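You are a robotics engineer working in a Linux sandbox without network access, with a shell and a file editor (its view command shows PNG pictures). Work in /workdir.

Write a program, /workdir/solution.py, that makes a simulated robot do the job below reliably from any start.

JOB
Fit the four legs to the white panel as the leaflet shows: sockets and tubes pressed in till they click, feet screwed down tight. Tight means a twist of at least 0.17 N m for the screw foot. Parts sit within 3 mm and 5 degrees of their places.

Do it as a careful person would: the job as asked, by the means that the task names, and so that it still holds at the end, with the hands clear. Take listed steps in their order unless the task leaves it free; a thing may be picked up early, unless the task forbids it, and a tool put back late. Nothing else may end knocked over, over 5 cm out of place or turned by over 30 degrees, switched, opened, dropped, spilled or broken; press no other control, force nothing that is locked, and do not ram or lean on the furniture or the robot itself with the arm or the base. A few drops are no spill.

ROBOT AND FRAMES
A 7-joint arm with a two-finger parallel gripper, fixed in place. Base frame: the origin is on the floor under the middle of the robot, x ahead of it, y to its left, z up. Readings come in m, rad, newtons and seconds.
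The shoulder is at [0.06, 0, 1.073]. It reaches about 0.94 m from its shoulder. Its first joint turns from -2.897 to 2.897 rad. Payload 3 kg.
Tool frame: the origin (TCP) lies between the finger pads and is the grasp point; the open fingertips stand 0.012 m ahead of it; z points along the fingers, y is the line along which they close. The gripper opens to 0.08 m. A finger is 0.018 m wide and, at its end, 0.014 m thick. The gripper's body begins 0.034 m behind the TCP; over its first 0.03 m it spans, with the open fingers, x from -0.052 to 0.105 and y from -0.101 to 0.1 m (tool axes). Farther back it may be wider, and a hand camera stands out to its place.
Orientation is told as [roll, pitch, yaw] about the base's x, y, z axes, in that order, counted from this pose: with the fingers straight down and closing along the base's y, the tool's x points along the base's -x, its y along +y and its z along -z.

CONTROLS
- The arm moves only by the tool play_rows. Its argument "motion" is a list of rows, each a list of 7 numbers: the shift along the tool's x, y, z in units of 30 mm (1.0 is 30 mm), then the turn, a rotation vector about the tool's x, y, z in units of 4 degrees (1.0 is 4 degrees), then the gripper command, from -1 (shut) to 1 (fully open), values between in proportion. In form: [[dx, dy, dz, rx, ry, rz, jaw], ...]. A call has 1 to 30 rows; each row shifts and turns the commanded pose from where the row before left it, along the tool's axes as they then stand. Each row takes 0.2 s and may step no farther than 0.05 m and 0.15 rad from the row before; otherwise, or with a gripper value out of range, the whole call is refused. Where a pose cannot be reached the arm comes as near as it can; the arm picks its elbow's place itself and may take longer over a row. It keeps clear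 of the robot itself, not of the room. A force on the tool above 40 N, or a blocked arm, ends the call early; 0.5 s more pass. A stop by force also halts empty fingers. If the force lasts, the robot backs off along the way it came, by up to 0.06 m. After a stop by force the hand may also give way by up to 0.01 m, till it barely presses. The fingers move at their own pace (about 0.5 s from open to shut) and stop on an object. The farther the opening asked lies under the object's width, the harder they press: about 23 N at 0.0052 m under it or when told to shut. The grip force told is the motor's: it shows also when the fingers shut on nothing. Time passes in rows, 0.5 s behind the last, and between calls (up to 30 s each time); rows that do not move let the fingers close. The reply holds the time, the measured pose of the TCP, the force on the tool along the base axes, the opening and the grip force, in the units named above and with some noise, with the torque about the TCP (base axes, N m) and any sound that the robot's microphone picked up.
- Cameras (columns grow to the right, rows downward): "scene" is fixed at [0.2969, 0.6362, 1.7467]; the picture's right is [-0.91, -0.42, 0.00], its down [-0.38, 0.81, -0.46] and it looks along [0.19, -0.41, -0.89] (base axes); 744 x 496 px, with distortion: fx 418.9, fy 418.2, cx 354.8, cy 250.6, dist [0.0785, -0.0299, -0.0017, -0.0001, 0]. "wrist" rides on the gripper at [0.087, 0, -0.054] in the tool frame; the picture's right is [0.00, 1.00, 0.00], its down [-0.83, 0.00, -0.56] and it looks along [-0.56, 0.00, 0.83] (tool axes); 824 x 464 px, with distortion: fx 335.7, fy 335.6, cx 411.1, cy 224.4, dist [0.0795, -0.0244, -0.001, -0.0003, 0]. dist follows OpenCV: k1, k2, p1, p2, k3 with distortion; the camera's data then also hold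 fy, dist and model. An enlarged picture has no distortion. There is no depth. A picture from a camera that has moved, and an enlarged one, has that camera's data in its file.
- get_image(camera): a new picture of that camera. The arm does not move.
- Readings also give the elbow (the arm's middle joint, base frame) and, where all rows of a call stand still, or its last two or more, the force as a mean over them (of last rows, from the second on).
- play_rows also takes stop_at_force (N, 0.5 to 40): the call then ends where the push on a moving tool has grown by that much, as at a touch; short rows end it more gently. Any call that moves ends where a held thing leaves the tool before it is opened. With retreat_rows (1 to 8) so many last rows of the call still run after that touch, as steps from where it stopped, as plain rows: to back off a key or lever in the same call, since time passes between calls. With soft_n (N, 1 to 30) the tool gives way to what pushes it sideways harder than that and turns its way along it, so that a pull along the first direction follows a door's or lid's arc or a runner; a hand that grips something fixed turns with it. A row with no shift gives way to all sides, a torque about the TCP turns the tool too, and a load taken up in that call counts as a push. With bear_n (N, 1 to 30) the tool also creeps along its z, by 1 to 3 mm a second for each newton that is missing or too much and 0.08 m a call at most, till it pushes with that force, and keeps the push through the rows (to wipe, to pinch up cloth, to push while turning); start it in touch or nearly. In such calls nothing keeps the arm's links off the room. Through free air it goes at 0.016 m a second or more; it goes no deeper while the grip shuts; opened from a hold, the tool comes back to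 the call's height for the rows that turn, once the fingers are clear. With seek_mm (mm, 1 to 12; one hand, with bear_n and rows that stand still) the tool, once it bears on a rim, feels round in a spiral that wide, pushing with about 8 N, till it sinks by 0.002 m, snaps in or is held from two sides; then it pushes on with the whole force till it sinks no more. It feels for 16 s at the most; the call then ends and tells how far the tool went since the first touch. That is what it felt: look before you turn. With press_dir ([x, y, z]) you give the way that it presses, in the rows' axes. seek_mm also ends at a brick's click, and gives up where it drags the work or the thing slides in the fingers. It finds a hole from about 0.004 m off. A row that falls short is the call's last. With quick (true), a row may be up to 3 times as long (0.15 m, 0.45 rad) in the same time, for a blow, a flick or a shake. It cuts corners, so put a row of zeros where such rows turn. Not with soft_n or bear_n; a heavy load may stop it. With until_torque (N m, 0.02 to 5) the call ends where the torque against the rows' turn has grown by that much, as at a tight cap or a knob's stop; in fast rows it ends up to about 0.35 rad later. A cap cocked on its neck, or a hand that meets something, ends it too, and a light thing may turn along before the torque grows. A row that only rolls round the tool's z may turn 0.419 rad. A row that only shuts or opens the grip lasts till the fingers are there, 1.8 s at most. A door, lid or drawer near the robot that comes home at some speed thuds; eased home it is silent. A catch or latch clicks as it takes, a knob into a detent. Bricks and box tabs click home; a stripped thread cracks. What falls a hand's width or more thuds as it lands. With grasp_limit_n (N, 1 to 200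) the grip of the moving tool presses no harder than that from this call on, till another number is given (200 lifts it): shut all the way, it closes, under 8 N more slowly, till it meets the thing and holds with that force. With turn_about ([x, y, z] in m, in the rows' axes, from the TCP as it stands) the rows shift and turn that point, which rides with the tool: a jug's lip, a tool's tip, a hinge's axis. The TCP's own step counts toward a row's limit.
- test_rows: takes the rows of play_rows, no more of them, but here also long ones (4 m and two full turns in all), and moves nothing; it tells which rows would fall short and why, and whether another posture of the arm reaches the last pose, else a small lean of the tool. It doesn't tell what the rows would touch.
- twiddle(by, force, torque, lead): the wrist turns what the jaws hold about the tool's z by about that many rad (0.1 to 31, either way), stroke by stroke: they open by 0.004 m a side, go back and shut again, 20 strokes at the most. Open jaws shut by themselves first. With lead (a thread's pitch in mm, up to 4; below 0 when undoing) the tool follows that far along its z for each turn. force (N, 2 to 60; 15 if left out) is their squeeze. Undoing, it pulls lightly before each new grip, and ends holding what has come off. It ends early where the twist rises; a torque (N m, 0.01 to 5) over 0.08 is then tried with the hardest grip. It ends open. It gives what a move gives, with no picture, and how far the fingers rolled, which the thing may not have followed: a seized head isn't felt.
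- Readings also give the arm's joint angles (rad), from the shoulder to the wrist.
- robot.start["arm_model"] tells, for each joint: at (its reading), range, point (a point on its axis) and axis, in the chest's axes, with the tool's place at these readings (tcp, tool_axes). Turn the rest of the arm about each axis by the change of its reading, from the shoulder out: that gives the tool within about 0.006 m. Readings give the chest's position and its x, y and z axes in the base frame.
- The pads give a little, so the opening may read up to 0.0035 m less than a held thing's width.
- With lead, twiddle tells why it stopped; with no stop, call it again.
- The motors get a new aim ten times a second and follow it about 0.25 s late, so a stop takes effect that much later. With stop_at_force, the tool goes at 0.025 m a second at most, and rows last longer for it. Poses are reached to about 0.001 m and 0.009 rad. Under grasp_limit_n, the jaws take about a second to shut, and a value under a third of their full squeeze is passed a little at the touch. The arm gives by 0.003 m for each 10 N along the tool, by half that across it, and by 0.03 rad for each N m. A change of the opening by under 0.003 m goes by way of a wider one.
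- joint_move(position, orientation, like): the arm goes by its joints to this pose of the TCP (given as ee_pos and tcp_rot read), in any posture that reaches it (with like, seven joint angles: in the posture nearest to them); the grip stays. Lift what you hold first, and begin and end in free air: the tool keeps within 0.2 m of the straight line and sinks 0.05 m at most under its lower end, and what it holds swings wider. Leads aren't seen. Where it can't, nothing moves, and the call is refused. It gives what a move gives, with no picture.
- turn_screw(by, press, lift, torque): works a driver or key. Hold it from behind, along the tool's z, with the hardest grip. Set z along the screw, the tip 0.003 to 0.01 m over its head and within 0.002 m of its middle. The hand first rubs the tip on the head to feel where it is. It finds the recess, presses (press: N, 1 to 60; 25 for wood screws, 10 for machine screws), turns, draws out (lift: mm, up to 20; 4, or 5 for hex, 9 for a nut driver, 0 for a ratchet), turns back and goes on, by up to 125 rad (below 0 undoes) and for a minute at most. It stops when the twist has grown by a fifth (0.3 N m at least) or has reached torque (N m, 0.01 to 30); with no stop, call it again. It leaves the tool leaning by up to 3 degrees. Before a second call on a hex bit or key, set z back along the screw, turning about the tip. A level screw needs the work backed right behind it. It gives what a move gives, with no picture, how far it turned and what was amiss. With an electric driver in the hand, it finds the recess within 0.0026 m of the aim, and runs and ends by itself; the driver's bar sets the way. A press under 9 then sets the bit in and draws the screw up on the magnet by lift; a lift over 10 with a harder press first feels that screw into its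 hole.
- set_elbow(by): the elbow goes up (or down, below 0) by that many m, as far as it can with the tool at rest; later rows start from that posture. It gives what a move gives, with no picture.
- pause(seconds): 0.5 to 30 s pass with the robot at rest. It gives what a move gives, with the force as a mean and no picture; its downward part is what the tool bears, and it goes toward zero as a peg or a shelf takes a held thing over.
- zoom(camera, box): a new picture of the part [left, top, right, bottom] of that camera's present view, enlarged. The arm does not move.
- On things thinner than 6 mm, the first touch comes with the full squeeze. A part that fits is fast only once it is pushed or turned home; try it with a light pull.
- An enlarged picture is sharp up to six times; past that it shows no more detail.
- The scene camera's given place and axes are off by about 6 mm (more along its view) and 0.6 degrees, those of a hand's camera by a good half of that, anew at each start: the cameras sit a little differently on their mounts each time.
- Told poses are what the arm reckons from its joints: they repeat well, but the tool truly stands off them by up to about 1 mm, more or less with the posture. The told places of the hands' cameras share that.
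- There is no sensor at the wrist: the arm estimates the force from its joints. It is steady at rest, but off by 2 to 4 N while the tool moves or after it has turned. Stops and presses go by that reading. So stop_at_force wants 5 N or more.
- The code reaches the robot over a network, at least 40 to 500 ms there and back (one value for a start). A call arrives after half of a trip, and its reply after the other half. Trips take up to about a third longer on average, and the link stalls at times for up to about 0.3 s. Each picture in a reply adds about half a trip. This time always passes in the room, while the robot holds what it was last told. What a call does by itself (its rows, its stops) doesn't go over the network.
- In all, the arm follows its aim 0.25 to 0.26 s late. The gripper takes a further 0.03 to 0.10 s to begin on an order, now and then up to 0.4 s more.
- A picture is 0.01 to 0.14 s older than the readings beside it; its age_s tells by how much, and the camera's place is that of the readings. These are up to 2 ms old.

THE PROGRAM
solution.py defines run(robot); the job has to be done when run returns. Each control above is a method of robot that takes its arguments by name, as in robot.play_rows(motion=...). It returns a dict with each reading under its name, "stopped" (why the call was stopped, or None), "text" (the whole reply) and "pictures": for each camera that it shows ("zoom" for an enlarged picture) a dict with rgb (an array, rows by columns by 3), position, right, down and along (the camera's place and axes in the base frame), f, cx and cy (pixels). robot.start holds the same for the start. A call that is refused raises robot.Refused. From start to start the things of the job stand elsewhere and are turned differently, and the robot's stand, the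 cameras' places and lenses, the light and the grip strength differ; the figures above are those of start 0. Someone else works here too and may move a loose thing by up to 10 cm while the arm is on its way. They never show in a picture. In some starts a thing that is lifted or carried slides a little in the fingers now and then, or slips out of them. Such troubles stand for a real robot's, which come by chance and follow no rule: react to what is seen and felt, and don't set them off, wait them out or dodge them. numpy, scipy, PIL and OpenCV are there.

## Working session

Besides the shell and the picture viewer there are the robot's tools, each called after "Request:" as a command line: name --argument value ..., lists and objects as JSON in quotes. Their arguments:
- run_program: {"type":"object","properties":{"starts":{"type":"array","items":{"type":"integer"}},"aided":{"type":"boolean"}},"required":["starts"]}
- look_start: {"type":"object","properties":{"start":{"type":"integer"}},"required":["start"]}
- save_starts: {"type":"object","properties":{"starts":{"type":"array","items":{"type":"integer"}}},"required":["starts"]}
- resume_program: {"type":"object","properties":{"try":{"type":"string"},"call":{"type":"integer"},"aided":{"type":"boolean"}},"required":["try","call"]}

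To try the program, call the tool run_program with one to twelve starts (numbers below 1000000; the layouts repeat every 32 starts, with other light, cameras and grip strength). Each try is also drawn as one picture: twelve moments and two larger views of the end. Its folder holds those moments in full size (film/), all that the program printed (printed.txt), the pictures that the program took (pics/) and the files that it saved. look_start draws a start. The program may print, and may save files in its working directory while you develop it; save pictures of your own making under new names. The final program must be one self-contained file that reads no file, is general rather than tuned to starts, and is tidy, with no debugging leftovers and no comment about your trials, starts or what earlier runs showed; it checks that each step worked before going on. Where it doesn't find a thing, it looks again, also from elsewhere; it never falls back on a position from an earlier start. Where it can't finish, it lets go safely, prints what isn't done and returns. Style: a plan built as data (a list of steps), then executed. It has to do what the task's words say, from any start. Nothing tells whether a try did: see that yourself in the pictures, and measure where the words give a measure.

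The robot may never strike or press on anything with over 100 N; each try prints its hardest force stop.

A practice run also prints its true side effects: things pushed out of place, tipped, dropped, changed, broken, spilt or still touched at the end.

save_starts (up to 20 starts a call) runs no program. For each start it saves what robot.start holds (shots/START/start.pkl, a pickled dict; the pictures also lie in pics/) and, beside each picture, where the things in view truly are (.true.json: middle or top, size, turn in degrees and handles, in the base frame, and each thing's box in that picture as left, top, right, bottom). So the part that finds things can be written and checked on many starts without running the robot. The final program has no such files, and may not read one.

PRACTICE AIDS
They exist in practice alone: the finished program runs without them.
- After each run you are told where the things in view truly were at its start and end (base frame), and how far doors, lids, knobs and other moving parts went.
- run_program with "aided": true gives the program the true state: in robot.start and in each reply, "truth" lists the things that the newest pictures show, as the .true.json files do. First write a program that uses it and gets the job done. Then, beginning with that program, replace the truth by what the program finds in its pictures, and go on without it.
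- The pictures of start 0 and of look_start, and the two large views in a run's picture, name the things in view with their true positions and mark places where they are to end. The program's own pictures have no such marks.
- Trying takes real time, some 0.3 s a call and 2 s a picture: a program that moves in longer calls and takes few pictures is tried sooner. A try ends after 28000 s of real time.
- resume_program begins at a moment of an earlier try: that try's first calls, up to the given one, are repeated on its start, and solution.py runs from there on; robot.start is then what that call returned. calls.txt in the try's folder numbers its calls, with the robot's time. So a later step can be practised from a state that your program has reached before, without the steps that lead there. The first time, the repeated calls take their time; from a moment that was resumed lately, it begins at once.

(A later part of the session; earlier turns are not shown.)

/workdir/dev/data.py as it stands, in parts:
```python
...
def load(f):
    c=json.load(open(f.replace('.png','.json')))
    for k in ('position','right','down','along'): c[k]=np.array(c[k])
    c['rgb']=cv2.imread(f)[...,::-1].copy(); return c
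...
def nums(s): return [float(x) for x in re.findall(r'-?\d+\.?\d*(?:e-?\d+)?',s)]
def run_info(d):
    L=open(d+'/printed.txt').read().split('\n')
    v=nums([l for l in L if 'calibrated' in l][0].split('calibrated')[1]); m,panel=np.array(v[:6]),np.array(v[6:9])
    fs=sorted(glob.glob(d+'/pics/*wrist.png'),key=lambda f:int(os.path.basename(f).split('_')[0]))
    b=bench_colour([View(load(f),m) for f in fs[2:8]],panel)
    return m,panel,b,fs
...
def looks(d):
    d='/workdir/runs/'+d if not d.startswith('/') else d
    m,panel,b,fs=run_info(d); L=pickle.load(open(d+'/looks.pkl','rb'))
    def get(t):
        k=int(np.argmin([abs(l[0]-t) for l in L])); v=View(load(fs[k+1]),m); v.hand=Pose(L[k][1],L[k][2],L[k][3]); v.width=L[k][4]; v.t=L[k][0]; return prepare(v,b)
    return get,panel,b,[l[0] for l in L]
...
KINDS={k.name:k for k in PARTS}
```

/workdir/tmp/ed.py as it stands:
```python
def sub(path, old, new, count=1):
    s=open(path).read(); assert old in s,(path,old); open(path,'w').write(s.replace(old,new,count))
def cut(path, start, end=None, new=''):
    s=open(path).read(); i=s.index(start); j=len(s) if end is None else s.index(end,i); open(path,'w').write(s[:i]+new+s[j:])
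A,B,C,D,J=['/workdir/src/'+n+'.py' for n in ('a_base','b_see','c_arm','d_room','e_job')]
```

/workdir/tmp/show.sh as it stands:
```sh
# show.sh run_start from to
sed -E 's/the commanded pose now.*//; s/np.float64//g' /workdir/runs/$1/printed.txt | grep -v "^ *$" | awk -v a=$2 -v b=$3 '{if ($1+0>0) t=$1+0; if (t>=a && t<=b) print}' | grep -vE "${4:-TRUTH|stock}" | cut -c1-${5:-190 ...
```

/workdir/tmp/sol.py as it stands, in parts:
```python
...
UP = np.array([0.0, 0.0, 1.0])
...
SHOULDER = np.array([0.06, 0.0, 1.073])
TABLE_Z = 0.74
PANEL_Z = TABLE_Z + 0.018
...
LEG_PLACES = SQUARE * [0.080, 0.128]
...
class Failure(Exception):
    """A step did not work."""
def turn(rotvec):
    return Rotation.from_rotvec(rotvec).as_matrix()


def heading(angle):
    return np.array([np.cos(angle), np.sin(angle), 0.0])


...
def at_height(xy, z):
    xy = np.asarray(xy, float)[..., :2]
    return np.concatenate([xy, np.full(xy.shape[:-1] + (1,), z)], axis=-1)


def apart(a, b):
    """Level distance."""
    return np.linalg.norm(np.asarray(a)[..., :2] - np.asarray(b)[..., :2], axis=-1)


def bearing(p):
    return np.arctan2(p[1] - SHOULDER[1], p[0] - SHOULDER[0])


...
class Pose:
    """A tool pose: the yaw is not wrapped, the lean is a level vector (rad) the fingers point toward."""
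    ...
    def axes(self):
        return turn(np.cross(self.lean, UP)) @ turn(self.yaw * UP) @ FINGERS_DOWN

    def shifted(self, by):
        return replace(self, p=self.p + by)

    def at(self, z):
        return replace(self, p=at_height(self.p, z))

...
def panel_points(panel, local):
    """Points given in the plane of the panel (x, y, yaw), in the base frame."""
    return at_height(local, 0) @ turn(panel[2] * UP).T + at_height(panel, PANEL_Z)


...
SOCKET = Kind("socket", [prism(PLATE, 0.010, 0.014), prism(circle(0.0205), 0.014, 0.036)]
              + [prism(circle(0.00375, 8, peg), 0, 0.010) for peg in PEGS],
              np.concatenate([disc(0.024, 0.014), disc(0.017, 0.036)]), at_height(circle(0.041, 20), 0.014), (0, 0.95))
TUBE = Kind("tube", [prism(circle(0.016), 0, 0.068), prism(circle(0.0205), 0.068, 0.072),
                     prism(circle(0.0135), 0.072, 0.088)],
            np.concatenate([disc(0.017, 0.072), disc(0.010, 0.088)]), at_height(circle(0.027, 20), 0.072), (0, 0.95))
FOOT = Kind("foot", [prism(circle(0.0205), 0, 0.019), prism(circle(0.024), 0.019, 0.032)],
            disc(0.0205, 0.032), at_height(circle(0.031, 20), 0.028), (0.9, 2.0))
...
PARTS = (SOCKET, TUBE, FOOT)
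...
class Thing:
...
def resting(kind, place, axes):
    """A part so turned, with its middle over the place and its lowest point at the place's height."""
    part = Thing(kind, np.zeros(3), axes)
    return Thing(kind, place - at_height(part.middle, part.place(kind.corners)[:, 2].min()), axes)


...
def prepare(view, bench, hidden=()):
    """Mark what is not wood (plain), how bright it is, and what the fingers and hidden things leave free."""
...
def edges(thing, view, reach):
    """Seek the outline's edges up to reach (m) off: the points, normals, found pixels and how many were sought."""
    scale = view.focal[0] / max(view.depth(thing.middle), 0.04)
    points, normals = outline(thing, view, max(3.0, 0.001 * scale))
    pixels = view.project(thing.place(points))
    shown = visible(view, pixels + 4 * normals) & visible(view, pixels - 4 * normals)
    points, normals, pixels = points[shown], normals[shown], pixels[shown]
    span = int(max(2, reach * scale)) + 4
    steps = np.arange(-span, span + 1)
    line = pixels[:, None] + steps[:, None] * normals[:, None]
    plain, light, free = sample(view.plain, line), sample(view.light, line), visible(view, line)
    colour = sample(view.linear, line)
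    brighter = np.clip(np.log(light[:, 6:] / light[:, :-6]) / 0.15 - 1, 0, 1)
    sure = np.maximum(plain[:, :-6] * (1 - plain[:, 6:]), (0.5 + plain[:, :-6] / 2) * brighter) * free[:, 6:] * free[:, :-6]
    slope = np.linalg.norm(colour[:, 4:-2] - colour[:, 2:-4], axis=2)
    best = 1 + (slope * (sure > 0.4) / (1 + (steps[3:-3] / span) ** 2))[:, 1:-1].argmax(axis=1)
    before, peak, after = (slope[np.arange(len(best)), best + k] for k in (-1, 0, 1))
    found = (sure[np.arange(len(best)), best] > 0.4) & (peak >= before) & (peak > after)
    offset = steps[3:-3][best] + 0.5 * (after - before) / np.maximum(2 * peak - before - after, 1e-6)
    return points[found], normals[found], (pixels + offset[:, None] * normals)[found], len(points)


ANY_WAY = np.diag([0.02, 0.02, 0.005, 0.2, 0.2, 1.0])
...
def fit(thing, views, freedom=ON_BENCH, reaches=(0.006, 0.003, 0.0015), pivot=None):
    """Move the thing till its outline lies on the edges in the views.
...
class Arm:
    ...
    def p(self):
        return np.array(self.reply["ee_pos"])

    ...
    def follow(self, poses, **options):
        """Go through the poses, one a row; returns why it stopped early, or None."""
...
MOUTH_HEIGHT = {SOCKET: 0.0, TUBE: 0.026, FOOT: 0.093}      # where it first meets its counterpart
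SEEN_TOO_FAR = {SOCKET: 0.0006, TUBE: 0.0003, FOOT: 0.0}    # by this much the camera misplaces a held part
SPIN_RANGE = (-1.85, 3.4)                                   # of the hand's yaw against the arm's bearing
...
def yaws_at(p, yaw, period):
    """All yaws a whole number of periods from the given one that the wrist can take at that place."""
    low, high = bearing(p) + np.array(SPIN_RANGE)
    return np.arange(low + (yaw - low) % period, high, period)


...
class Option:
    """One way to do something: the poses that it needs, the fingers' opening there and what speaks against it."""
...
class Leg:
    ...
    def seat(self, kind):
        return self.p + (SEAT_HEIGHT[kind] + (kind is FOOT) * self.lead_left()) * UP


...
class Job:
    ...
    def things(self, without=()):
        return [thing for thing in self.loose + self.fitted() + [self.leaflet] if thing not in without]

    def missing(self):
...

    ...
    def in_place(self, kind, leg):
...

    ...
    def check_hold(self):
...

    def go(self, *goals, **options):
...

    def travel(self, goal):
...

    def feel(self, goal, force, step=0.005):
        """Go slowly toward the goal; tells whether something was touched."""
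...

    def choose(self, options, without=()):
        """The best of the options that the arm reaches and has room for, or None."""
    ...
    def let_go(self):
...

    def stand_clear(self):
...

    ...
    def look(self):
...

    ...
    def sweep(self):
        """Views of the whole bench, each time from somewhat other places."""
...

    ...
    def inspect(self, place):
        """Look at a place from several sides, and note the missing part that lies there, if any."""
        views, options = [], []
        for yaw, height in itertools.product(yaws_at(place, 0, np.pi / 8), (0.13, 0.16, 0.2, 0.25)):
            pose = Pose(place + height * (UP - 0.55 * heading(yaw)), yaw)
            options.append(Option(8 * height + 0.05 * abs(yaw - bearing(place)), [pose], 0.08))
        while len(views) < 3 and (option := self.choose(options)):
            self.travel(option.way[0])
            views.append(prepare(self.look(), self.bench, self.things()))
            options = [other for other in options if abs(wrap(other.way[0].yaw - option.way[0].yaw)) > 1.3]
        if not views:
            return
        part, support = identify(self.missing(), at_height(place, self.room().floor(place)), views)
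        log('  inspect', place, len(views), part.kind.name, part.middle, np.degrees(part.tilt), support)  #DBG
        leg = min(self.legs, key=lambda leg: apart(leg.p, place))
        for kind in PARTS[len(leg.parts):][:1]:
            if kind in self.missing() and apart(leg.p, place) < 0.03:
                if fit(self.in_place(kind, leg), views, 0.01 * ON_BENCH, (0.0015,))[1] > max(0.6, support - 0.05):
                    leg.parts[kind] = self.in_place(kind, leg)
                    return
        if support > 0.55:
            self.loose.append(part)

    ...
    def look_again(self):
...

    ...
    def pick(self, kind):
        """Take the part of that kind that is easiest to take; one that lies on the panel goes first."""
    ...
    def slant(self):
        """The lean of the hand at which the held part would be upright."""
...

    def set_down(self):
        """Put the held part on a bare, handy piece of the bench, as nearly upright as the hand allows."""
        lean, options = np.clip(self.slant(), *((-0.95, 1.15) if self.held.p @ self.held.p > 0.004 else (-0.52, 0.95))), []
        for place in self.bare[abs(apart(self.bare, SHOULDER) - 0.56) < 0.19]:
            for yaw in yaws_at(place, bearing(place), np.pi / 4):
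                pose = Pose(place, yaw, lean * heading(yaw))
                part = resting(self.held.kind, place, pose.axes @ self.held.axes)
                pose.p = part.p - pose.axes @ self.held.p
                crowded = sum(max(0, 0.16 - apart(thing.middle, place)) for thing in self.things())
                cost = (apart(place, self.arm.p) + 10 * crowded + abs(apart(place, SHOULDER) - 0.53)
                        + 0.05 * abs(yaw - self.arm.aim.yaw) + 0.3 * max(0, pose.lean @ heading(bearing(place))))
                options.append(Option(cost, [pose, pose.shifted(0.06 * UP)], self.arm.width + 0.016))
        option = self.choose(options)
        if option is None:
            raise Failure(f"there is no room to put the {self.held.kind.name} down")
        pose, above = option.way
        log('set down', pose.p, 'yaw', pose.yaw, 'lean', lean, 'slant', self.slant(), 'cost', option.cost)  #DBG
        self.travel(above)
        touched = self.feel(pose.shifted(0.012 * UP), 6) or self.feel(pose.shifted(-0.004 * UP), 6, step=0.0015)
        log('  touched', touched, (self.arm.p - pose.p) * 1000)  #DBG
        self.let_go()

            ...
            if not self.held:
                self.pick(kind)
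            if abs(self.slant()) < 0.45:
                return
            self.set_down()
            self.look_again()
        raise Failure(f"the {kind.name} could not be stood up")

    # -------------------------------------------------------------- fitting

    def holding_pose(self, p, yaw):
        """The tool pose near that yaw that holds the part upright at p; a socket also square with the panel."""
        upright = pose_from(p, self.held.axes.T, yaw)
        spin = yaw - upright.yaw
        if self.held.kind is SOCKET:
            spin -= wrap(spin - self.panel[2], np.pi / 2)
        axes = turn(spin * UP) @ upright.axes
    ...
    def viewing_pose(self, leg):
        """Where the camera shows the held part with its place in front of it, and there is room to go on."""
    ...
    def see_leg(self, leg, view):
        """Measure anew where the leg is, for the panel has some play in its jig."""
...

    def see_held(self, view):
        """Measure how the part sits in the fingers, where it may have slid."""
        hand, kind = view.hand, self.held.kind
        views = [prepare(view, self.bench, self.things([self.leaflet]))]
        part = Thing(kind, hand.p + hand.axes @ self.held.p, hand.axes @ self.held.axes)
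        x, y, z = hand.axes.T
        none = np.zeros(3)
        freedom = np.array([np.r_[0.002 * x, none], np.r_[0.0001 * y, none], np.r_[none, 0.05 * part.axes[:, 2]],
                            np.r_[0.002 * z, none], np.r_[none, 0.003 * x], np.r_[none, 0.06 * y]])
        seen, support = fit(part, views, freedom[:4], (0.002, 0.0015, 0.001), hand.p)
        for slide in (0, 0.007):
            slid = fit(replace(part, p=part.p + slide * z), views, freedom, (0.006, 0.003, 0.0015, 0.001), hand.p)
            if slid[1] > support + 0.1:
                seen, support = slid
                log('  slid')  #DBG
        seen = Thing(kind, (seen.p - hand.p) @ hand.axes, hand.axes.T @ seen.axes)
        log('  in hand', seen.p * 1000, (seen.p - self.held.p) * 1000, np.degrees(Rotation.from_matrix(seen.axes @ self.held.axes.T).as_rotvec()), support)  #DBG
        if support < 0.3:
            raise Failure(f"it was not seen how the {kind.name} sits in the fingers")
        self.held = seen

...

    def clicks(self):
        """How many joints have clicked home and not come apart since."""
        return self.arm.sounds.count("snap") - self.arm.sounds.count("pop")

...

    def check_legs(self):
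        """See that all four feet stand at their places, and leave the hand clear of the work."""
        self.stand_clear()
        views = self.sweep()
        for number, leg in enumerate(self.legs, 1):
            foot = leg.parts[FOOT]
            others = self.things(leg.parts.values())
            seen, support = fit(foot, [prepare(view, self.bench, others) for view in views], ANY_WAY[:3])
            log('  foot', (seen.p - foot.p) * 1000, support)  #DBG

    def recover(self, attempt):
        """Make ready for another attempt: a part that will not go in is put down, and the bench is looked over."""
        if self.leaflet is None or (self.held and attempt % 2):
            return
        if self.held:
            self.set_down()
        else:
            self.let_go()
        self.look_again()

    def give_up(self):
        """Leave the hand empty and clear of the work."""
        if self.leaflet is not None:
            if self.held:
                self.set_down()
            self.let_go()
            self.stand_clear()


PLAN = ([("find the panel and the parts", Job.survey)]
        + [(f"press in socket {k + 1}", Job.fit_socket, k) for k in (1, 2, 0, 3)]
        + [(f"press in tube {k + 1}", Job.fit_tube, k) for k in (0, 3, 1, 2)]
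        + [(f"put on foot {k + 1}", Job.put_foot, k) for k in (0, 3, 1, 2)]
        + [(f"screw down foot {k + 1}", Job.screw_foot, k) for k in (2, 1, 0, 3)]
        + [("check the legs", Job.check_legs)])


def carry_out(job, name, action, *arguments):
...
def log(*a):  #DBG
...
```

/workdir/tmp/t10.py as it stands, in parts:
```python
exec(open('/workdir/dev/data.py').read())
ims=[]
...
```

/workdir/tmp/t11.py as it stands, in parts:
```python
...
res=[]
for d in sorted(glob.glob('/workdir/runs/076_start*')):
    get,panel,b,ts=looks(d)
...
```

```bash
cd /workdir && python - <<'EOF'
exec(open('/workdir/tmp/ed.py').read())
sub(B,'''    sure = np.maximum(plain[:, :-6] * (1 - plain[:, 6:]), (0.5 + plain[:, :-6] / 2) * brighter) * free[:, 6:] * free[:, :-6]
''','''    sure = np.maximum(plain[:, :-6] * (1 - plain[:, 6:]), (1 + plain[:, :-6]) / 2 * brighter)
    sure *= free[:, 6:] * free[:, :-6] * (sure > 0.4)
''')
sub(B,'(slope * (sure > 0.4) / (1','(slope * sure ** 2 / (1')
sub(B,'found = (sure[np.arange(len(best)), best] > 0.4)','found = (sure[np.arange(len(best)), best] > 0)')
cut(J,'    def set_down(self):','    # -------------------------------------------------------------- fitting','''    def ways_down(self, lean):
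        """Ways to put the held part on a bare piece of the bench with the hand leaning so."""
        for place in self.bare[abs(apart(self.bare, SHOULDER) - 0.56) < 0.19]:
            crowded = sum(max(0, 0.14 - apart(thing.middle, place)) for thing in self.things())
            cost = 2 * apart(place, self.arm.p) + 10 * crowded + 2 * abs(apart(place, SHOULDER) - 0.56)
            for yaw in yaws_at(place, bearing(place), np.pi / 4):
                pose = Pose(place, yaw, lean * heading(yaw))
                pose.p = resting(self.held.kind, place, pose.axes @ self.held.axes).p - pose.axes @ self.held.p
                yield Option(cost + 0.05 * abs(yaw - self.arm.aim.yaw) + 0.3 * max(0, pose.lean @ heading(bearing(place))),
                             [pose, pose.shifted(0.06 * UP)], self.arm.width + 0.016)

    def set_down(self):
        """Put the held part down, as nearly upright as the hand allows; returns where it was left."""
        for lean in dict.fromkeys(np.clip(self.slant(), -most, most) for most in (1.4, 1.15, 0.95, 0.75, 0.52, 0.3, 0)):
            if option := self.choose(self.ways_down(lean)):
                break
        else:
            raise Failure(f"there is no room to put the {self.held.kind.name} down")
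        pose, above = option.way
        log('set down', pose.p, 'yaw', pose.yaw, 'lean', lean, 'slant', self.slant(), 'cost', option.cost)  #DBG
        self.travel(above)
        touched = self.feel(pose.shifted(0.016 * UP), 6) or self.feel(pose.shifted(-0.004 * UP), 6, step=0.0015)
        log('  touched', touched, (self.arm.p - pose.p) * 1000)  #DBG
        place = self.in_hand().middle
        self.let_go()
        return at_height(place, TABLE_Z)

    def fetch(self, kind):
        """Get a part into the fingers, held from its top; one that cannot be taken so is stood up first."""
        for _ in range(5):
            if not self.held:
                self.pick(kind)
            if abs(self.slant()) < 0.45:
                return
            self.inspect(self.set_down())
            if self.missing():
                self.look_again()
        raise Failure(f"the {kind.name} could not be stood up")

''')
cut(J,'    def see_held(self, view):','    def clicks(self):','''    def in_hand(self):
        """The held part in the base frame."""
        hand = self.arm.measured()
        return Thing(self.held.kind, hand.p + hand.axes @ self.held.p, hand.axes @ self.held.axes)

    def see_held(self, view):
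        """Measure how the part sits in the fingers, where it may have slid; tells whether that was seen."""
        hand, part = view.hand, self.in_hand()
        views = [prepare(view, self.bench, self.things([self.leaflet]))]
        x, y, z = hand.axes.T
        none = np.zeros(3)
        freedom = np.array([np.r_[0.002 * x, none], np.r_[0.0001 * y, none], np.r_[none, 0.05 * part.axes[:, 2]],
                            np.r_[none, 0.003 * x], np.r_[0.002 * z, none], np.r_[none, 0.06 * y]])
        seen, support = fit(part, views, freedom[:3 + (part.kind is TUBE)], (0.003, 0.0015, 0.001), hand.p)
        for slide in (0, 0.007, 0.014):
            slid, more = fit(replace(part, p=part.p + slide * z), views, freedom, (0.006, 0.003, 0.0015, 0.001), hand.p)
            moved = np.linalg.norm(slid.place(part.kind.within) - seen.place(part.kind.within), axis=1)
            log('   ?', (slid.p - part.p) @ hand.axes * 1000, np.degrees(slid.tilt), more, support) if more > support + 0.1 else 0  #DBG
            if more > max(support + 0.1, 0.6) and ((slid.p - part.p) @ z > 0.003 or slid.tilt > 0.05):
                seen, support = slid, more
                log('  slid')  #DBG
        log('  in hand', (seen.p - hand.p) @ hand.axes * 1000, (seen.p - part.p) @ hand.axes * 1000, np.degrees(Rotation.from_matrix(seen.axes @ part.axes.T).as_rotvec() @ hand.axes), support)  #DBG
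        if support > 0.35:
            self.held = Thing(part.kind, (seen.p - hand.p) @ hand.axes, hand.axes.T @ seen.axes)
        return support > 0.35

    def insert(self, kind, leg, short_by, forces):
        """Fetch a part and lower it into its place till it is short_by from its seat, with these forces in turn."""
        def is_outside():
            return self.in_hand().p[2] > PANEL_Z + MOUTH_HEIGHT[kind] - 0.0032

        self.fetch(kind)
        self.travel(self.viewing_pose(leg))
        view = self.look()
        self.see_leg(leg, view)
        if not self.see_held(view):
            raise Failure(f"it was not seen how the {kind.name} sits in the fingers")
        mouth = self.holding_pose(leg.p + MOUTH_HEIGHT[kind] * UP, self.arm.aim.yaw)
        self.go(mouth.shifted(0.02 * UP), mouth.shifted(0.008 * UP), step=0.01, rest=1)
        log('  over', (self.in_hand().p - leg.p) * 1000, 'yaw', mouth.yaw, mouth.lean)  #DBG
        for force in forces:
            left = self.in_hand().p[2] - leg.seat(kind)[2]
            if left < max(short_by, 0) + 0.0015:
                break
            self.feel(self.arm.aim.shifted((short_by - left) * UP), force, step=0.0015)
            log('  in', (self.in_hand().p - leg.p) * 1000, 'left', self.in_hand().p[2] - leg.seat(kind)[2], self.clicks())  #DBG
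            if is_outside():
                self.see_held(self.look())
            if is_outside():
                why = self.arm.follow([self.arm.aim] * 5, bear_n=8, seek_mm=4)
                log('  seek', (self.in_hand().p - leg.p) * 1000, why, self.clicks())  #DBG
                self.check_hold()
            if is_outside():
                self.go(self.arm.aim.shifted(0.02 * UP), step=0.005)
                raise Failure(f"the {kind.name} did not go in")
        leg.parts[kind] = self.in_place(kind, leg)
        self.let_go()

''')
sub(J,"            moved = np.linalg.norm(slid.place(part.kind.within) - seen.place(part.kind.within), axis=1)\n","")
sub(J,"if support > 0.55:\n            self.loose","if support > 0.5:\n            self.loose")
EOF
cat > tmp/t12.py <<'EOF'
exec(open('/workdir/dev/data.py').read())
import sol
class FakeArm:
    def measured(self): return self.h
res=[]
for d in sorted(glob.glob('/workdir/runs/076_start*')):
    get,panel,b,ts=looks(d)
    L=[l for l in open(d+'/printed.txt').read().split('\n')]
    for i,l in enumerate(L):
        if ' pick ' in l: kind=KINDS[l.split()[2]]; fresh=True
        if ' in hand ' in l and ' over ' in L[i+1] and fresh:
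            fresh=False
            n=nums(l); t=n[0]; p0=(np.array(n[1:4])-n[4:7])/1000
            v=get(t); job=Job.__new__(Job); job.arm=FakeArm(); job.arm.h=v.hand; job.bench=b; job.loose=[]; job.leaflet=None; job.panel=panel
            job.legs=[Leg(p) for p in panel_points(panel,LEG_PLACES)]
            for leg in job.legs:
                for k in PARTS[:PARTS.index(kind)]: leg.parts[k]=job.in_place(k,leg)
            job.held=Thing(kind,p0,v.hand.axes.T@turn(panel[2]*UP))
            out=[]; sol.log=lambda *a: out.append(a)
            ok=job.see_held(v)
            dp=(job.held.p-p0)*1000
            # where the hand ended, relative to where it started: what the part's true offset was
            over=np.array(nums(L[i+1])[1:3]); j=i+2
            while ' in [' in L[j+1]: j+=1
            end=np.array(nums(L[j])[1:4]); mv=(end[:2]-over)@v.hand.axes[:2,:2]
            old=np.array(n[1:4]); lev=lambda q:(v.hand.axes@q)[:2]@(-heading(v.hand.yaw)[:2])
            res.append((PARTS.index(kind),*dp,out[-1][-1],lev(job.held.p*1000-old),mv[0],int(d[-2:]),t))
            if any(o[0].strip() in('?','slid') for o in out): print(d[-2:],t,kind.name,[[np.round(x,2) if not isinstance(x,str) else x for x in o] for o in out][-3:])
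R=np.array(res); np.save('/workdir/tmp/R.npy',R)
for k in range(3):
    r=R[R[:,0]==k]; print(PARTS[k].name,len(r))
    for j,n in ((1,'dx'),(2,'dy'),(3,'dz'),(4,'sup'),(5,'new-old'),(6,'moved x')): print('  ',n,np.percentile(r[:,j],[0,10,50,90,100]).round(2))
EOF
OMP_NUM_THREADS=1 python tmp/t12.py | sed 's/np.float64//g; s/array//g' | cut -c1-250
```

```text
37 201.7 tube [['   ?', ([-2.28, -0.55,  0.93]), (0.52), (0.93), (0.8)], ['   ?', ([-2.28, -0.56,  0.94]), (0.51), (0.94), (0.8)], ['  in hand', ([ 8.22, -0.64, 86.7 ]), ([-0.28, -0.64,  0.  ]), ([-0.78, -0.  , -8.43]), (0.8)]]
37 249.1 tube [['   ?', ([-1.85,  0.02,  1.03]), (0.53), (0.92), (0.79)], ['  in hand', ([26.07, -0.13, 83.68]), ([ 0.07, -0.13, -0.02]), ([-3.04,  0.02, -9.09]), (0.79)]]
39 228.4 tube [['   ?', ([-1.58, -0.16,  0.98]), (0.48), (0.92), (0.79)], ['   ?', ([-1.59, -0.18,  1.03]), (0.48), (0.94), (0.79)], ['  in hand', ([-0.19, -0.23, 86.7 ]), ([-0.79, -0.23, -0.  ]), ([ 0.47,  0.  , -0.71]), (0.79)]]
39 425.8 foot [['   ?', ([-0.8 ,  0.05,  0.08]), (1.04), (0.94), (0.83)], ['  in hand', ([-3.59,  0.02, 26.06]), ([-0.85,  0.04,  0.  ]), ([-0.36,  0.01,  3.52]), (0.83)]]
41 148.9 socket [['   ?', ([-1.57, -0.31,  1.35]), (1.25), (0.65), (0.52)], ['  in hand', ([-0.98, -0.45, 29.1 ]), ([-1.18, -0.45,  0.  ]), ([-0.  , -0.  , -0.44]), (0.52)]]
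41 244.8 socket [['   ?', ([-1.34, -0.22,  1.7 ]), (1.17), (0.67), (0.52)], ['   ?', ([-1.81, -0.33,  1.94]), (0.66), (0.68), (0.52)], ['  in hand', ([-0.61, -0.41, 28.7 ]), ([-0.61, -0.41, -0.  ]), ([-0.  , -0.  , -0.23]), (0.52)]]
41 356.5 socket [['   ?', ([-1.36, -0.27,  1.73]), (1.41), (0.71), (0.51)], ['   ?', ([-2.56,  0.07,  2.32]), (0.17), (0.72), (0.51)], ['  in hand', ([-1.06, -0.36, 28.6 ]), ([-0.76, -0.36, -0.  ]), ([ 0.  , -0.  ,  0.23]), (0.51)]]
41 620.7 tube [['   ?', ([-2.18, -0.89,  1.38]), (0.75), (0.73), (0.62)], ['   ?', ([-2.18, -0.85,  1.39]), (0.65), (0.77), (0.62)], ['  in hand', ([-1.48, -0.69, 86.1 ]), ([-1.38, -0.69, -0.  ]), ([ 0.14, -0.  , -0.78]), (0.62)]]
41 659.7 tube [['   ?', ([-2.45, -0.44,  0.95]), (0.4), (0.89), (0.73)], ['   ?', ([-2.46, -0.4 ,  0.96]), (0.41), (0.86), (0.73)], ['  in hand', ([-2.02, -0.51, 86.  ]), ([-1.82, -0.51, -0.  ]), ([  0.41,  -0.03, -13.43]), (0.73)]]
41 829.4 tube [['   ?', ([-3.98,  0.44,  2.72]), (1.24), (0.88), (0.56)], ['   ?', ([-3.31,  0.4 ,  0.62]), (0.17), (0.7), (0.56)], ['  in hand', ([35.  ,  0.73, 81.81]), ([0.6 , 0.73, 0.01]), ([ 6.09,  0.  , 14.86]), (0.56)]]
43 830.2 foot [['   ?', ([-0.76, -0.08,  0.1 ]), (0.75), (0.99), (0.88)], ['  in hand', ([-0.56, -0.07, 26.79]), ([-0.73, -0.1 ,  0.  ]), ([0.01, 0.  , 3.96]), (0.88)]]
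43 895.8 foot [['   ?', ([0.06, 0.7 , 0.2 ]), (1.52), (0.93), (0.82)], ['  in hand', ([-5.31,  0.75, 26.25]), ([ 0.11,  0.7 , -0.  ]), ([-1.09, -0.01,  5.45]), (0.82)]]
44 105.2 socket [['   ?', ([-0.59,  0.63,  0.89]), (1.72), (0.77), (0.64)], ['   ?', ([-3.12,  0.07,  2.15]), (0.92), (0.76), (0.64)], ['  in hand', ([-1.05,  0.7 , 28.9 ]), ([-0.85,  0.7 , -0.  ]), ([-0.  , -0.  ,  0.29]), (0.64)]]
44 188.2 socket [['   ?', ([-6.65, -2.28,  3.83]), (10.09), (0.76), (0.61)], ['  slid'], ['  in hand', ([-18.88,  -2.28,  33.63]), ([-6.65, -2.28,  3.83]), ([ 3.3 , -9.51,  0.86]), (0.76)]]
44 365.6 tube [['   ?', ([-0.74,  0.81,  1.17]), (0.78), (0.97), (0.7)], ['   ?', ([-0.75,  0.8 ,  1.18]), (0.78), (0.96), (0.7)], ['  in hand', ([-7.58,  0.89, 85.85]), ([ 0.22,  0.89, -0.05]), ([-3.17, -0.05, 23.39]), (0.7)]]
44 564.3 foot [['   ?', ([ 0.26, -0.44,  0.41]), (1.2), (0.94), (0.81)], ['   ?', ([ 0.32, -0.39,  0.4 ]), (1.23), (0.94), (0.81)], ['  in hand', ([-4.32, -0.38, 26.54]), ([ 0.63, -0.36,  0.  ]), ([-1.09,  0.01,  5.42]), (0.81)]]
45 201.7 socket [['   ?', ([ 0.22, -0.14, -0.64]), (0.1), (0.84), (0.71)], ['  in hand', ([-0.62, -0.04, 29.24]), ([-0.37,  0.01, -0.  ]), ([ 0.  , -0.  , -0.11]), (0.71)]]
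45 393.6 foot [['   ?', ([-0.31, -0.33,  0.05]), (1.06), (0.91), (0.8)], ['  in hand', ([ 0.08, -0.28, 27.13]), ([-0.44, -0.31,  0.  ]), ([ 0. ,  0. , -0.1]), (0.8)]]
45 420.9 foot [['   ?', ([-0.3 , -0.21,  0.05]), (1.2), (0.95), (0.82)], ['  in hand', ([-2.28, -0.19, 26.22]), ([-0.32, -0.15,  0.  ]), ([-0.49, -0.  ,  4.93]), (0.82)]]
45 549.4 foot [['   ?', ([-1.4 , -0.14,  0.23]), (0.78), (0.93), (0.82)], ['   ?', ([-1.36, -0.15,  0.18]), (0.84), (0.93), (0.82)], ['  in hand', ([-1.78, -0.15, 26.6 ]), ([-1.38, -0.15, -0.  ]), ([0.  , 0.  , 0.01]), (0.82)]]
48 256.3 tube [['   ?', ([2.32, 0.76, 4.8 ]), (1.51), (0.95), (0.82)], ['  slid'], ['  in hand', ([ 2.02,  0.76, 91.  ]), ([2.32, 0.76, 4.8 ]), ([0.04, 1.51, 1.17]), (0.95)]]
51 282.1 socket [['   ?', ([ 0.38, -0.  , -0.74]), (0.04), (0.84), (0.64)], ['  in hand', ([-0.78,  0.16, 28.88]), ([-0.25,  0.19, -0.  ]), ([ 0.  , -0.  , -0.12]), (0.64)]]
51 553.0 foot [['   ?', ([0.27, 0.14, 0.4 ]), (1.15), (0.94), (0.81)], ['  in hand', ([-5.14,  0.18, 26.44]), ([ 0.4 ,  0.17, -0.  ]), ([ 0.1 , -0.  , -0.48]), (0.81)]]
52 145.6 socket [['   ?', ([-0.42,  0.43, -0.32]), (0.3), (0.87), (0.76)], ['  in hand', ([-1.18,  0.43, 29.4 ]), ([-0.71,  0.43,  0.  ]), ([-0.  ,  0.  , -0.06]), (0.76)]]
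52 203.8 socket [['   ?', ([ 0.75, -0.  , -0.71]), (0.24), (0.85), (0.74)], ['  in hand', ([11.77, -0.01, 28.52]), ([-0.07, -0.01, -0.  ]), ([-0.2 ,  0.  , -0.47]), (0.74)]]
52 231.6 tube [['   ?', ([-2.77, -0.45,  1.27]), (0.11), (0.89), (0.72)], ['   ?', ([-2.78, -0.45,  1.28]), (0.12), (0.87), (0.72)], ['  in hand', ([-1.79, -0.46, 86.  ]), ([-1.89, -0.46, -0.  ]), ([ 0.06,  0.  , -0.2 ]), (0.72)]]
52 459.2 foot [['   ?', ([-1.61,  0.91,  0.19]), (1.65), (0.95), (0.85)], ['  in hand', ([-6.73,  0.81, 26.3 ]), ([-1.53,  0.81, -0.  ]), ([ 0.82, -0.01, -4.13]), (0.85)]]
52 485.2 foot [['   ?', ([-0.3 ,  0.35,  0.58]), (1.07), (0.92), (0.76)], ['   ?', ([-0.35,  0.35,  0.68]), (1.23), (0.93), (0.76)], ['  in hand', ([-5.79,  0.41, 26.  ]), ([0.07, 0.38, 0.  ]), ([ 0.4 ,  0.01, -1.96]), (0.76)]]
59 264.0 tube [['   ?', ([-1.78, -0.39,  1.33]), (0.68), (0.97), (0.87)], ['   ?', ([-1.78, -0.39,  1.35]), (0.67), (0.97), (0.87)], ['  in hand', ([-0.61, -0.38, 86.1 ]), ([-1.01, -0.38, -0.  ]), ([ 0.61, -0.  , -3.74]), (0.87)]]
59 309.8 tube [['   ?', ([-1.97, -0.48,  1.35]), (0.86), (0.93), (0.74)], ['   ?', ([-1.95, -0.47,  1.33]), (0.83), (0.92), (0.74)], ['  in hand', ([-0.66, -0.37, 86.39]), ([-1.36, -0.37, -0.01]), ([ 0.82,  0.  , -4.08]), (0.74)]]
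59 358.8 tube [['   ?', ([-1.76, -0.91,  1.32]), (0.34), (0.89), (0.73)], ['   ?', ([-1.76, -0.92,  1.3 ]), (0.37), (0.88), (0.73)], ['  in hand', ([16.21, -0.98, 85.29]), ([-1.19, -0.98, -0.01]), ([ -2.19,   0.06, -12.91]), (0.73)]]
59 540.8 foot [['   ?', ([-0.03,  0.99,  0.32]), (0.43), (0.95), (0.83)], ['  in hand', ([ 0.18,  1.04, 27.62]), ([0.22, 1.01, 0.  ]), ([ 0.01,  0.01, -3.05]), (0.83)]]
59 608.4 foot [['   ?', ([-0.88, -0.65,  0.72]), (0.45), (0.94), (0.81)], ['   ?', ([-0.98, -0.66,  0.77]), (0.09), (0.95), (0.81)], ['  in hand', ([-2.64, -0.61, 26.24]), ([-0.06, -0.62,  0.  ]), ([-1.24,  0.01, 12.28]), (0.81)]]
63 601.0 tube [['   ?', ([-1.16,  0.14,  0.82]), (0.84), (0.85), (0.75)], ['   ?', ([-1.09,  0.21,  0.74]), (0.65), (0.9), (0.75)], ['  in hand', ([-7.64,  0.46, 86.09]), ([ 0.76,  0.46, -0.01]), ([  1.52,  -0.02, -10.74]), (0.75)]]
63 724.1 foot [['   ?', ([-0.3 , -0.27, 12.9 ]), (1.18), (0.9), (0.1)], ['  slid'], ['  in hand', ([-0.1 , -0.27, 40.  ]), ([-0.3 , -0.27, 12.9 ]), ([ 0.39,  1.12, -2.19]), (0.9)]]
socket 50
   dx [-6.65 -0.9  -0.28  0.58  2.31]
   dy [-2.28 -0.47  0.01  0.74  1.03]
   dz [-0.   -0.   -0.    0.    3.83]
   sup [0.51 0.7  0.91 0.98 1.  ]
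   new-old [-3.81 -0.52 -0.1   0.48  2.  ]
   moved x [-1.  -0.7 -0.2  0.3  0.6]
tube 46
   dx [-1.89 -1.56 -0.93  0.68  2.32]
   dy [-1.35 -0.79 -0.24  0.71  0.89]
   dz [-0.05 -0.01 -0.    0.    4.8 ]
   sup [0.56 0.73 0.87 0.95 0.96]
   new-old [-2.88  0.47  0.89  1.86  4.97]
   moved x [-1.77 -0.96 -0.56  0.21  0.6 ]
foot 39
   dx [-1.53 -1.16 -0.32  0.26  0.63]
   dy [-0.62 -0.43  0.01  0.75  1.01]
   dz [-0.01 -0.    0.    0.   12.9 ]
   sup [0.47 0.81 0.88 0.94 0.98]
   new-old [-0.09 -0.01  0.32  0.82  0.96]
   moved x [-0.83 -0.42 -0.07  0.2   0.74]
```

```bash
cd /workdir && grep -A3 "^256.3   in hand" runs/076_start48/printed.txt; grep -B5 -A3 "^188.2   in hand" runs/076_start44/printed.txt; for f in runs/0[4-6]*/printed.txt; do grep -A1 " slid$" $f | grep "in hand" | sed "s|^|$(dirname $f | cut -d/ -f2) |" | cut -c1-150; done | head -40
```

```text
256.3   in hand [ 4.9 0.6 84.9] [ 5.2 0.6 -1.3] [ 0.1 0. 32.2] 0.8376
258.9   over [-0.1 -0. 34.2] yaw -1.571 [-0. -0.002 0. ]
262.8   in [-0.2 0.6 11.1] left 0.006095 4
278.3   press 3 [ 0.1 -0.3 -1.5] [-0.7 -0.3 3.1] 1
166.2 pick socket [0.365 0.065 0.74 ] tilt 0 yaw 0.3667 lean [-0.373 -0.143 0. ] cost 1.489 stretch 0.3204
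172.7   seen [0.112 0.332 0. ] 0.8598
176.2   seen [0.286 0.29 0. ] 0.9277
180.3   width 0.0403
188.2   holes 3 [ 0.4163 -0.3197]
188.2   in hand [-12.8 -0.6 29. ] [-0.577 -0.601 -0.795] [ 0.167 0. -0.397] 0.9512
191.2   over [ 0.5 -0.2 7.8] yaw -1.031 [-0.205 0.341 0. ]
194.9   in [ 0.2 -0.4 -9.4] left 0.0006093 4
197.9 == press in tube 1
```

```bash
cd /workdir && python - <<'EOF'
exec(open('/workdir/tmp/ed.py').read())
cut(J,'        seen, support = fit(part, views, freedom[:3 +',"        log('  in hand'",'''        fits = [fit(part, views, freedom[:count], (0.003, 0.0015, 0.001), hand.p) for count in (4, 5)]
        fits += [fit(replace(part, p=part.p + slide * z), views, freedom, (0.006, 0.003, 0.0015, 0.001), hand.p)
                 for slide in (0, 0.007, 0.014)]

        def belief(result):
            seen, support = result
            return support - min(0.35, 0.1 * ((seen.p - part.p) @ z / 0.001) ** 2 + 2 * abs(seen.tilt - part.tilt))

        seen, support = max(fits, key=belief)
        if abs((seen.p - part.p) @ z) > 0.002 or seen.tilt > 0.04: log('  slid')  #DBG
''')
EOF
cat > tmp/t12.py <<'EOF'
exec(open('/workdir/dev/data.py').read())
import sol
class FakeArm:
    def measured(self): return self.h
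res=[]; cnt=0
PERT=[(0.003,0),(0.005,0),(0.008,0),(0.013,0),(0,0.06),(0,-0.06),(0,0.15),(0,-0.15)]
for d in sorted(glob.glob('/workdir/runs/076_start*'))[int(sys.argv[1])::2]:
    get,panel,b,ts=looks(d)
    L=[l for l in open(d+'/printed.txt').read().split('\n')]
    for i,l in enumerate(L):
        if ' pick ' in l: kind=KINDS[l.split()[2]]; fresh=True
        if ' in hand ' in l and ' over ' in L[i+1] and fresh:
            fresh=False
            n=nums(l); t=n[0]; p0=(np.array(n[1:4])-n[4:7])/1000
            v=get(t); job=Job.__new__(Job); job.arm=FakeArm(); job.arm.h=v.hand; job.bench=b; job.loose=[]; job.leaflet=None; job.panel=panel
            job.legs=[Leg(p) for p in panel_points(panel,LEG_PLACES)]
            for leg in job.legs:
                for k in PARTS[:PARTS.index(kind)]: leg.parts[k]=job.in_place(k,leg)
            h0=Thing(kind,p0,v.hand.axes.T@turn(panel[2]*UP)); job.held=h0
            out=[]; sol.log=lambda *a: out.append(a)
            ok=job.see_held(v); ref=job.in_hand(); sup=out[-1][-1]
            dp=(job.held.p-p0)*1000
            over=np.array(nums(L[i+1])[1:3]); j=i+2
            while ' in [' in L[j+1]: j+=1
            end=np.array(nums(L[j])[1:4]); ax=-heading(v.hand.yaw)[:2]; mv=end[:2]@ax
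            old=np.array(n[1:4]); no=(v.hand.axes@(job.held.p*1000-old))[:2]@ax
            if any(o[0].strip() in('?','slid') for o in out): print(d[-2:],t,kind.name,[[np.round(x,2) if not isinstance(x,str) else x for x in o] for o in out][-1:])
            pe=[]
            for q in (cnt%8,(cnt+3)%8):
                s,a=PERT[q]; R=turn([0,a,0]); job.held=Thing(kind,R@p0-s*UP,R@h0.axes); ok=job.see_held(v); e=job.in_hand()
                pe+=[q,apart(e.p,ref.p)*1000,(e.p-ref.p)[2]*1000,np.degrees(e.tilt),ok]
            cnt+=1
            res.append((PARTS.index(kind),*dp,sup,no,mv+no,int(d[-2:]),t,*pe))
np.save(f'/workdir/tmp/R{sys.argv[1]}.npy',np.array(res))
EOF
cat > tmp/t13.py <<'EOF'
import numpy as np
np.set_printoptions(suppress=True,linewidth=200)
R=np.concatenate([np.load(f'/workdir/tmp/R{k}.npy') for k in (0,1)])
for k in range(3):
    r=R[R[:,0]==k]; print(k,len(r))
    for j,n in ((1,'dx'),(2,'dy'),(3,'dz'),(4,'sup'),(5,'new-old'),(6,'est. offset when in')): print('  ',n,np.percentile(r[:,j],[0,10,50,90,100]).round(2))
    P=np.concatenate([r[:,9:14],r[:,14:19]])
    for q in range(8):
        p=P[P[:,0]==q]; print('   pert',q,len(p),'xy',np.percentile(p[:,1],[50,80,100]).round(1),'z',np.percentile(abs(p[:,2]),[50,80,100]).round(1),'tilt',np.percentile(p[:,3],[50,80,100]).round(1),'ok',p[:,4].mean().round(2))
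EOF
export OMP_NUM_THREADS=1; (python tmp/t12.py 0 & python tmp/t12.py 1; wait) | sed 's/np.float64//g; s/array//g' | cut -c1-250; python tmp/t13.py
```

```text
63 724.1 foot [['  in hand', ([-0.18, -0.25, 40.09]), ([-0.38, -0.25, 12.99]), ([ 0.3 ,  1.01, -2.25]), (0.9)]]
0 50
   dx [-1.75 -0.85 -0.09  0.74  2.31]
   dy [-0.91 -0.46  0.01  0.73  1.04]
   dz [-0.79 -0.48 -0.    0.19  0.51]
   sup [0.52 0.84 0.96 0.99 1.  ]
   new-old [-0.41 -0.16  0.03  0.32  2.  ]
   est. offset when in [-1.35 -1.09 -0.81 -0.4   1.95]
   pert 0 12 xy [0.1 2.5 2.7] z [0.  2.9 3. ] tilt [0.  0.2 0.5] ok 1.0
   pert 1 12 xy [0.1 0.8 4.5] z [0.1 1.5 5.7] tilt [0.1 0.3 0.9] ok 1.0
   pert 2 13 xy [0.1 0.3 3.9] z [0.1 0.2 8. ] tilt [0.1 0.2 0.3] ok 1.0
   pert 3 14 xy [0.1 0.3 0.4] z [0.  0.1 1. ] tilt [0.2 0.5 2.1] ok 1.0
   pert 4 13 xy [0.1 0.4 2. ] z [0.  0.1 0.8] tilt [0.1 0.3 3.4] ok 1.0
   pert 5 12 xy [0.1 0.3 1.8] z [0.  0.1 0.2] tilt [0.2 0.4 3.4] ok 1.0
   pert 6 12 xy [0.1 0.3 0.5] z [0.  0.1 0.1] tilt [0.2 0.5 1.7] ok 1.0
   pert 7 12 xy [0.2 4.1 5. ] z [0.1 0.3 0.5] tilt [0.2 8.6 8.6] ok 1.0
1 46
   dx [-3.31 -2.27 -1.15  0.5   4.5 ]
   dy [-1.35 -0.79 -0.22  0.6   0.81]
   dz [-0.01 -0.01 -0.    0.98  1.35]
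   sup [0.62 0.81 0.91 0.95 0.98]
   new-old [-0.7  -0.1   0.64  1.4   1.86]
   est. offset when in [-1.13 -0.78  0.03  0.69  1.4 ]
   pert 0 12 xy [1.6 2.  2.5] z [3.  3.5 4. ] tilt [0.3 0.5 0.7] ok 1.0
   pert 1 12 xy [2.2 2.6 3.3] z [5.  5.5 6. ] tilt [0.4 0.6 0.8] ok 1.0
   pert 2 11 xy [1.5 4.3 4.6] z [1.2 8.  9.1] tilt [0.6 0.8 1.2] ok 1.0
   pert 3 10 xy [1.  1.8 6.7] z [ 0.8  1.8 13. ] tilt [0.5 0.8 1.4] ok 1.0
   pert 4 11 xy [0.9 1.2 6.1] z [0.6 0.9 1.5] tilt [0.6 0.9 3.5] ok 1.0
   pert 5 12 xy [0.7 1.1 3.6] z [0.3 0.5 1.3] tilt [0.8 3.5 3.6] ok 1.0
   pert 6 12 xy [0.7 1.4 1.9] z [0.4 0.7 1. ] tilt [0.5 0.6 1. ] ok 1.0
   pert 7 12 xy [ 1.1  1.4 10. ] z [0.6 0.9 1.7] tilt [0.6 0.8 8.8] ok 1.0
2 39
   dx [-1.88 -1.17 -0.51  0.09  0.32]
   dy [-0.66 -0.47 -0.02  0.78  0.99]
   dz [-0.08 -0.    0.23  0.49 12.99]
   sup [0.47 0.89 0.94 0.96 0.97]
   new-old [-0.1  -0.05  0.07  0.43  0.8 ]
   est. offset when in [-0.45 -0.13  0.14  0.46  0.95]
   pert 0 10 xy [0.4 2.1 2.7] z [0.3 3.5 3.9] tilt [0.8 1.  1.2] ok 1.0
   pert 1 10 xy [0.4 3.1 3.1] z [0.3 5.7 5.9] tilt [0.4 0.7 1.6] ok 0.9
   pert 2 9 xy [0.  0.4 0.5] z [0.  0.2 0.5] tilt [0.9 1.2 1.8] ok 1.0
   pert 3 10 xy [0.3 0.4 0.5] z [0.  0.3 0.4] tilt [0.9 1.1 1.9] ok 1.0
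   pert 4 10 xy [0.4 0.4 0.7] z [0.2 0.2 0.3] tilt [1.2 1.5 3.4] ok 1.0
   pert 5 10 xy [0.2 0.4 0.4] z [0.1 0.2 0.3] tilt [1.1 1.2 1.4] ok 1.0
   pert 6 10 xy [0.1 0.4 0.7] z [0.1 0.2 0.9] tilt [1.  1.7 8.6] ok 1.0
   pert 7 9 xy [0.  0.4 1.4] z [0.1 0.2 0.3] tilt [0.8 1.  8.6] ok 1.0
```

```bash
cd /workdir && python - <<'EOF'
exec(open('/workdir/tmp/ed.py').read())
sub(J,'''            return support - min(0.35, 0.1 * ((seen.p - part.p) @ z / 0.001) ** 2 + 2 * abs(seen.tilt - part.tilt))
''','''            doubt = 0.1 * ((seen.p - part.p) @ z / 0.001) ** 2 + 2 * abs(seen.tilt - part.tilt)
            return support - min(doubt, 0.3 if part.kind is SOCKET else 0.16)
''')
sub(J,"SEEN_TOO_FAR = {SOCKET: 0.0006, TUBE: 0.0003, FOOT: 0.0}    #","SEEN_TOO_FAR = {SOCKET: 0.0008, TUBE: 0.0, FOOT: 0.0}       #")
cut(J,'    def check_legs(self):','PLAN = (','''    def check_legs(self):
        """See that all four feet stand at their places, and leave the hand clear of the work."""
        self.stand_clear()
        views = self.sweep()
        for number, leg in enumerate(self.legs, 1):
            foot = leg.parts[FOOT]
            others = self.things(leg.parts.values())
            seen, support = fit(foot, [prepare(view, self.bench, others) for view in views], ANY_WAY[:3])
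            log('  foot', (seen.p - foot.p) * 1000, support)  #DBG
            if support < 0.3 or np.linalg.norm(seen.p - foot.p) > 0.003:
                raise Failure(f"foot {number} is not seen at its place")

    def recover(self, attempt):
        """Make ready for another attempt: a part that will not go in is put down, and the bench is looked over."""
        if self.leaflet is None or (self.held and attempt % 2):
            return
        if self.held:
            self.set_down()
        else:
            self.let_go()
        self.look_again()

    def give_up(self):
        """Leave the hand empty and clear of the work."""
        if self.leaflet is None:
            return
        try:
            if self.held:
                self.set_down()
        finally:
            if self.held:
                self.feel(self.arm.aim.at(TABLE_Z), 6)
            self.let_go()
        self.stand_clear()


''')
EOF
export OMP_NUM_THREADS=1; (python tmp/t12.py 0 & python tmp/t12.py 1; wait) | sed 's/np.float64//g; s/array//g' | cut -c1-250; python tmp/t13.py | grep -E "^[012]|pert [0-3]|est"; cat tmp/plan.py
```

```text
41 829.4 tube [['  in hand', ([30.94,  0.47, 84.23]), ([-3.46,  0.47,  2.43]), ([-0.7 , -0.  , -0.93]), (0.9)]]
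63 724.1 foot [['  in hand', ([-0.18, -0.25, 40.09]), ([-0.38, -0.25, 12.99]), ([ 0.3 ,  1.01, -2.25]), (0.9)]]
0 50
   est. offset when in [-1.35 -1.09 -0.81 -0.4   1.95]
   pert 0 12 xy [0.1 0.2 2.7] z [0.  0.1 3. ] tilt [0.1 0.3 0.5] ok 1.0
   pert 1 12 xy [0.1 0.8 4.5] z [0.1 1.5 5.7] tilt [0.1 0.3 0.9] ok 1.0
   pert 2 13 xy [0.1 0.3 2.2] z [0.1 0.2 8. ] tilt [0.1 0.2 1.5] ok 1.0
   pert 3 14 xy [0.1 0.3 0.4] z [0.  0.1 1. ] tilt [0.2 0.5 2.1] ok 1.0
1 46
   est. offset when in [-1.13 -0.77 -0.03  0.69  1.4 ]
   pert 0 12 xy [0.8 1.2 1.8] z [0.5 1.4 3.8] tilt [0.5 0.7 1.4] ok 1.0
   pert 1 12 xy [0.8 1.3 2.4] z [0.5 0.7 5. ] tilt [0.5 0.7 0.9] ok 1.0
   pert 2 11 xy [0.6 1.3 1.5] z [0.2 0.6 1. ] tilt [0.6 0.8 1.2] ok 1.0
   pert 3 10 xy [0.6 1.5 1.9] z [0.6 1.  3.7] tilt [0.6 0.8 1.4] ok 1.0
2 39
   est. offset when in [-0.45 -0.13  0.14  0.46  0.95]
   pert 0 10 xy [0.3 0.5 2.1] z [0.2 0.3 3.9] tilt [1.  1.2 1.3] ok 1.0
   pert 1 10 xy [0.1 0.4 0.9] z [0.1 0.3 1. ] tilt [0.7 1.1 1.6] ok 1.0
   pert 2 9 xy [0.  0.4 0.5] z [0.  0.2 0.5] tilt [0.9 1.2 1.8] ok 1.0
   pert 3 10 xy [0.3 0.4 0.5] z [0.  0.3 0.4] tilt [0.9 1.1 1.9] ok 1.0
exec(open('/workdir/dev/data.py').read())
import sol, multiprocessing as mp
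def trial(n):
    out=[]
    def lg(*a):
        if (a[0]=='pick' and a[10]>0.6) or a[0]=='set down' or (a[0]=='corner' and len(a[1])<2): out.append(' '.join(('%.2f'%x if isinstance(x,float) else str(np.round(x,2)) if isinstance(x,np.ndarray) else str(x)) for x in a))
    sol.log=lg
    class Fake:
        start=pickle.load(open(f'/workdir/shots/{n}/start.pkl','rb'))
    T=[t for f in ('scene','wrist') for t in json.load(open(f'/workdir/shots/{n}/pics/000_{f}.true.json'))['things']]
    T=list({tuple(t['centre']):t for t in T}.values())
    panel=find_panel([View(Fake.start['pictures']['scene'])])
    for t in T:
        if t['name']=='bottom panel': panel=np.array([*t['centre'][:2],0])
    if n<12: panel=start(n)[3]
    if panel is None: return n,['no panel']
    j=Job(Fake); arm=j.arm; j.panel=panel; j.legs=[Leg(p) for p in panel_points(panel,LEG_PLACES)]
    j.leaflet=Thing(LEAFLET,at_height(panel[:2]+[0.30,0.05],0.74))
    if n<12:
        L=[t for t in start(n)[0] if t['name']=='leaflet'][0]; j.leaflet=Thing(LEAFLET,at_height(L['centre'],0.74),turn(np.radians(L['yaw']+90)*UP))
    j.loose=[Thing(k,at_height(t['centre'],0.74),turn(np.radians(t['yaw'])*UP)) for t in T for k in PARTS if k.name in t['name']]
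    P=j.places(0.04); P=P[(P[:,0]>panel[0]-0.15)&(abs(P[:,1]-panel[1])>0.27)&(abs(P[:,1]-panel[1])<0.5)]
    j.bare=P[np.min([apart(P,t.p) for t in j.loose],axis=0)>0.1]
    arm.aim=Pose(np.array([0.5,0,1.0]),0.0); arm.reply=dict(arm.reply); arm.measured=lambda:arm.aim
    def follow(poses,**o):
        for p in poses[::3]:
            if (stretch(p)<0.3 or stretch(p)>0.69 or np.linalg.norm(p.lean)>0.3) and arm.posture(p) is None: out.append('UNREACH %s %.2f %s s%.3f'%(p.p,p.yaw,p.lean,stretch(p))); break
        if poses: arm.aim=poses[-1]
        arm.reply['ee_pos']=arm.aim.p
        if arm.opening>0: arm.reply['width']=arm.opening
    def grip(o,*a,**k):
        if o==0: arm.reply['width']-=0.016
        arm.opening=o; follow([])
    arm.follow=follow; arm.grip=grip; arm.settle=lambda g:(follow([g]),arm.posture(g) is None and out.append('SETTLE %s'%g))
    j.look=lambda:None; sol.prepare=lambda *a:None; sol.fit=lambda t,*a:(replace(t),1); j.all_in_place=lambda v:True; j.see_leg=j.see_held=lambda *a:None
    sd=j.set_down
    def set_down():
        h=j.held; sd(); j.loose.append(Thing(h.kind,at_height(arm.aim.p+arm.aim.axes@h.p,0.74)))
    j.set_down=set_down; j.look_again=j.stand_clear
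    j.secure=lambda leg:(j.press_top(leg,8),j.press_corner(leg,8,0)) if len(leg.parts)>1 and (leg.tight or len(leg.parts)==2) else None
    j.tighten=lambda leg:True
    t=time.time()
    for name,action,*a in PLAN[1:-1]:
        try: action(j,*a)
        except Failure as e: out.append('FAIL %s: %s'%(name,e)); j.held=None
    return n,['%d %.0fs'%(len(T),time.time()-t)]+out
with mp.Pool(os.cpu_count(),maxtasksperchild=1) as p:
    for n,out in p.imap(trial,[int(a) for a in sys.argv[1:]] or range(32)): print(n,'\n     '.join(out))
```

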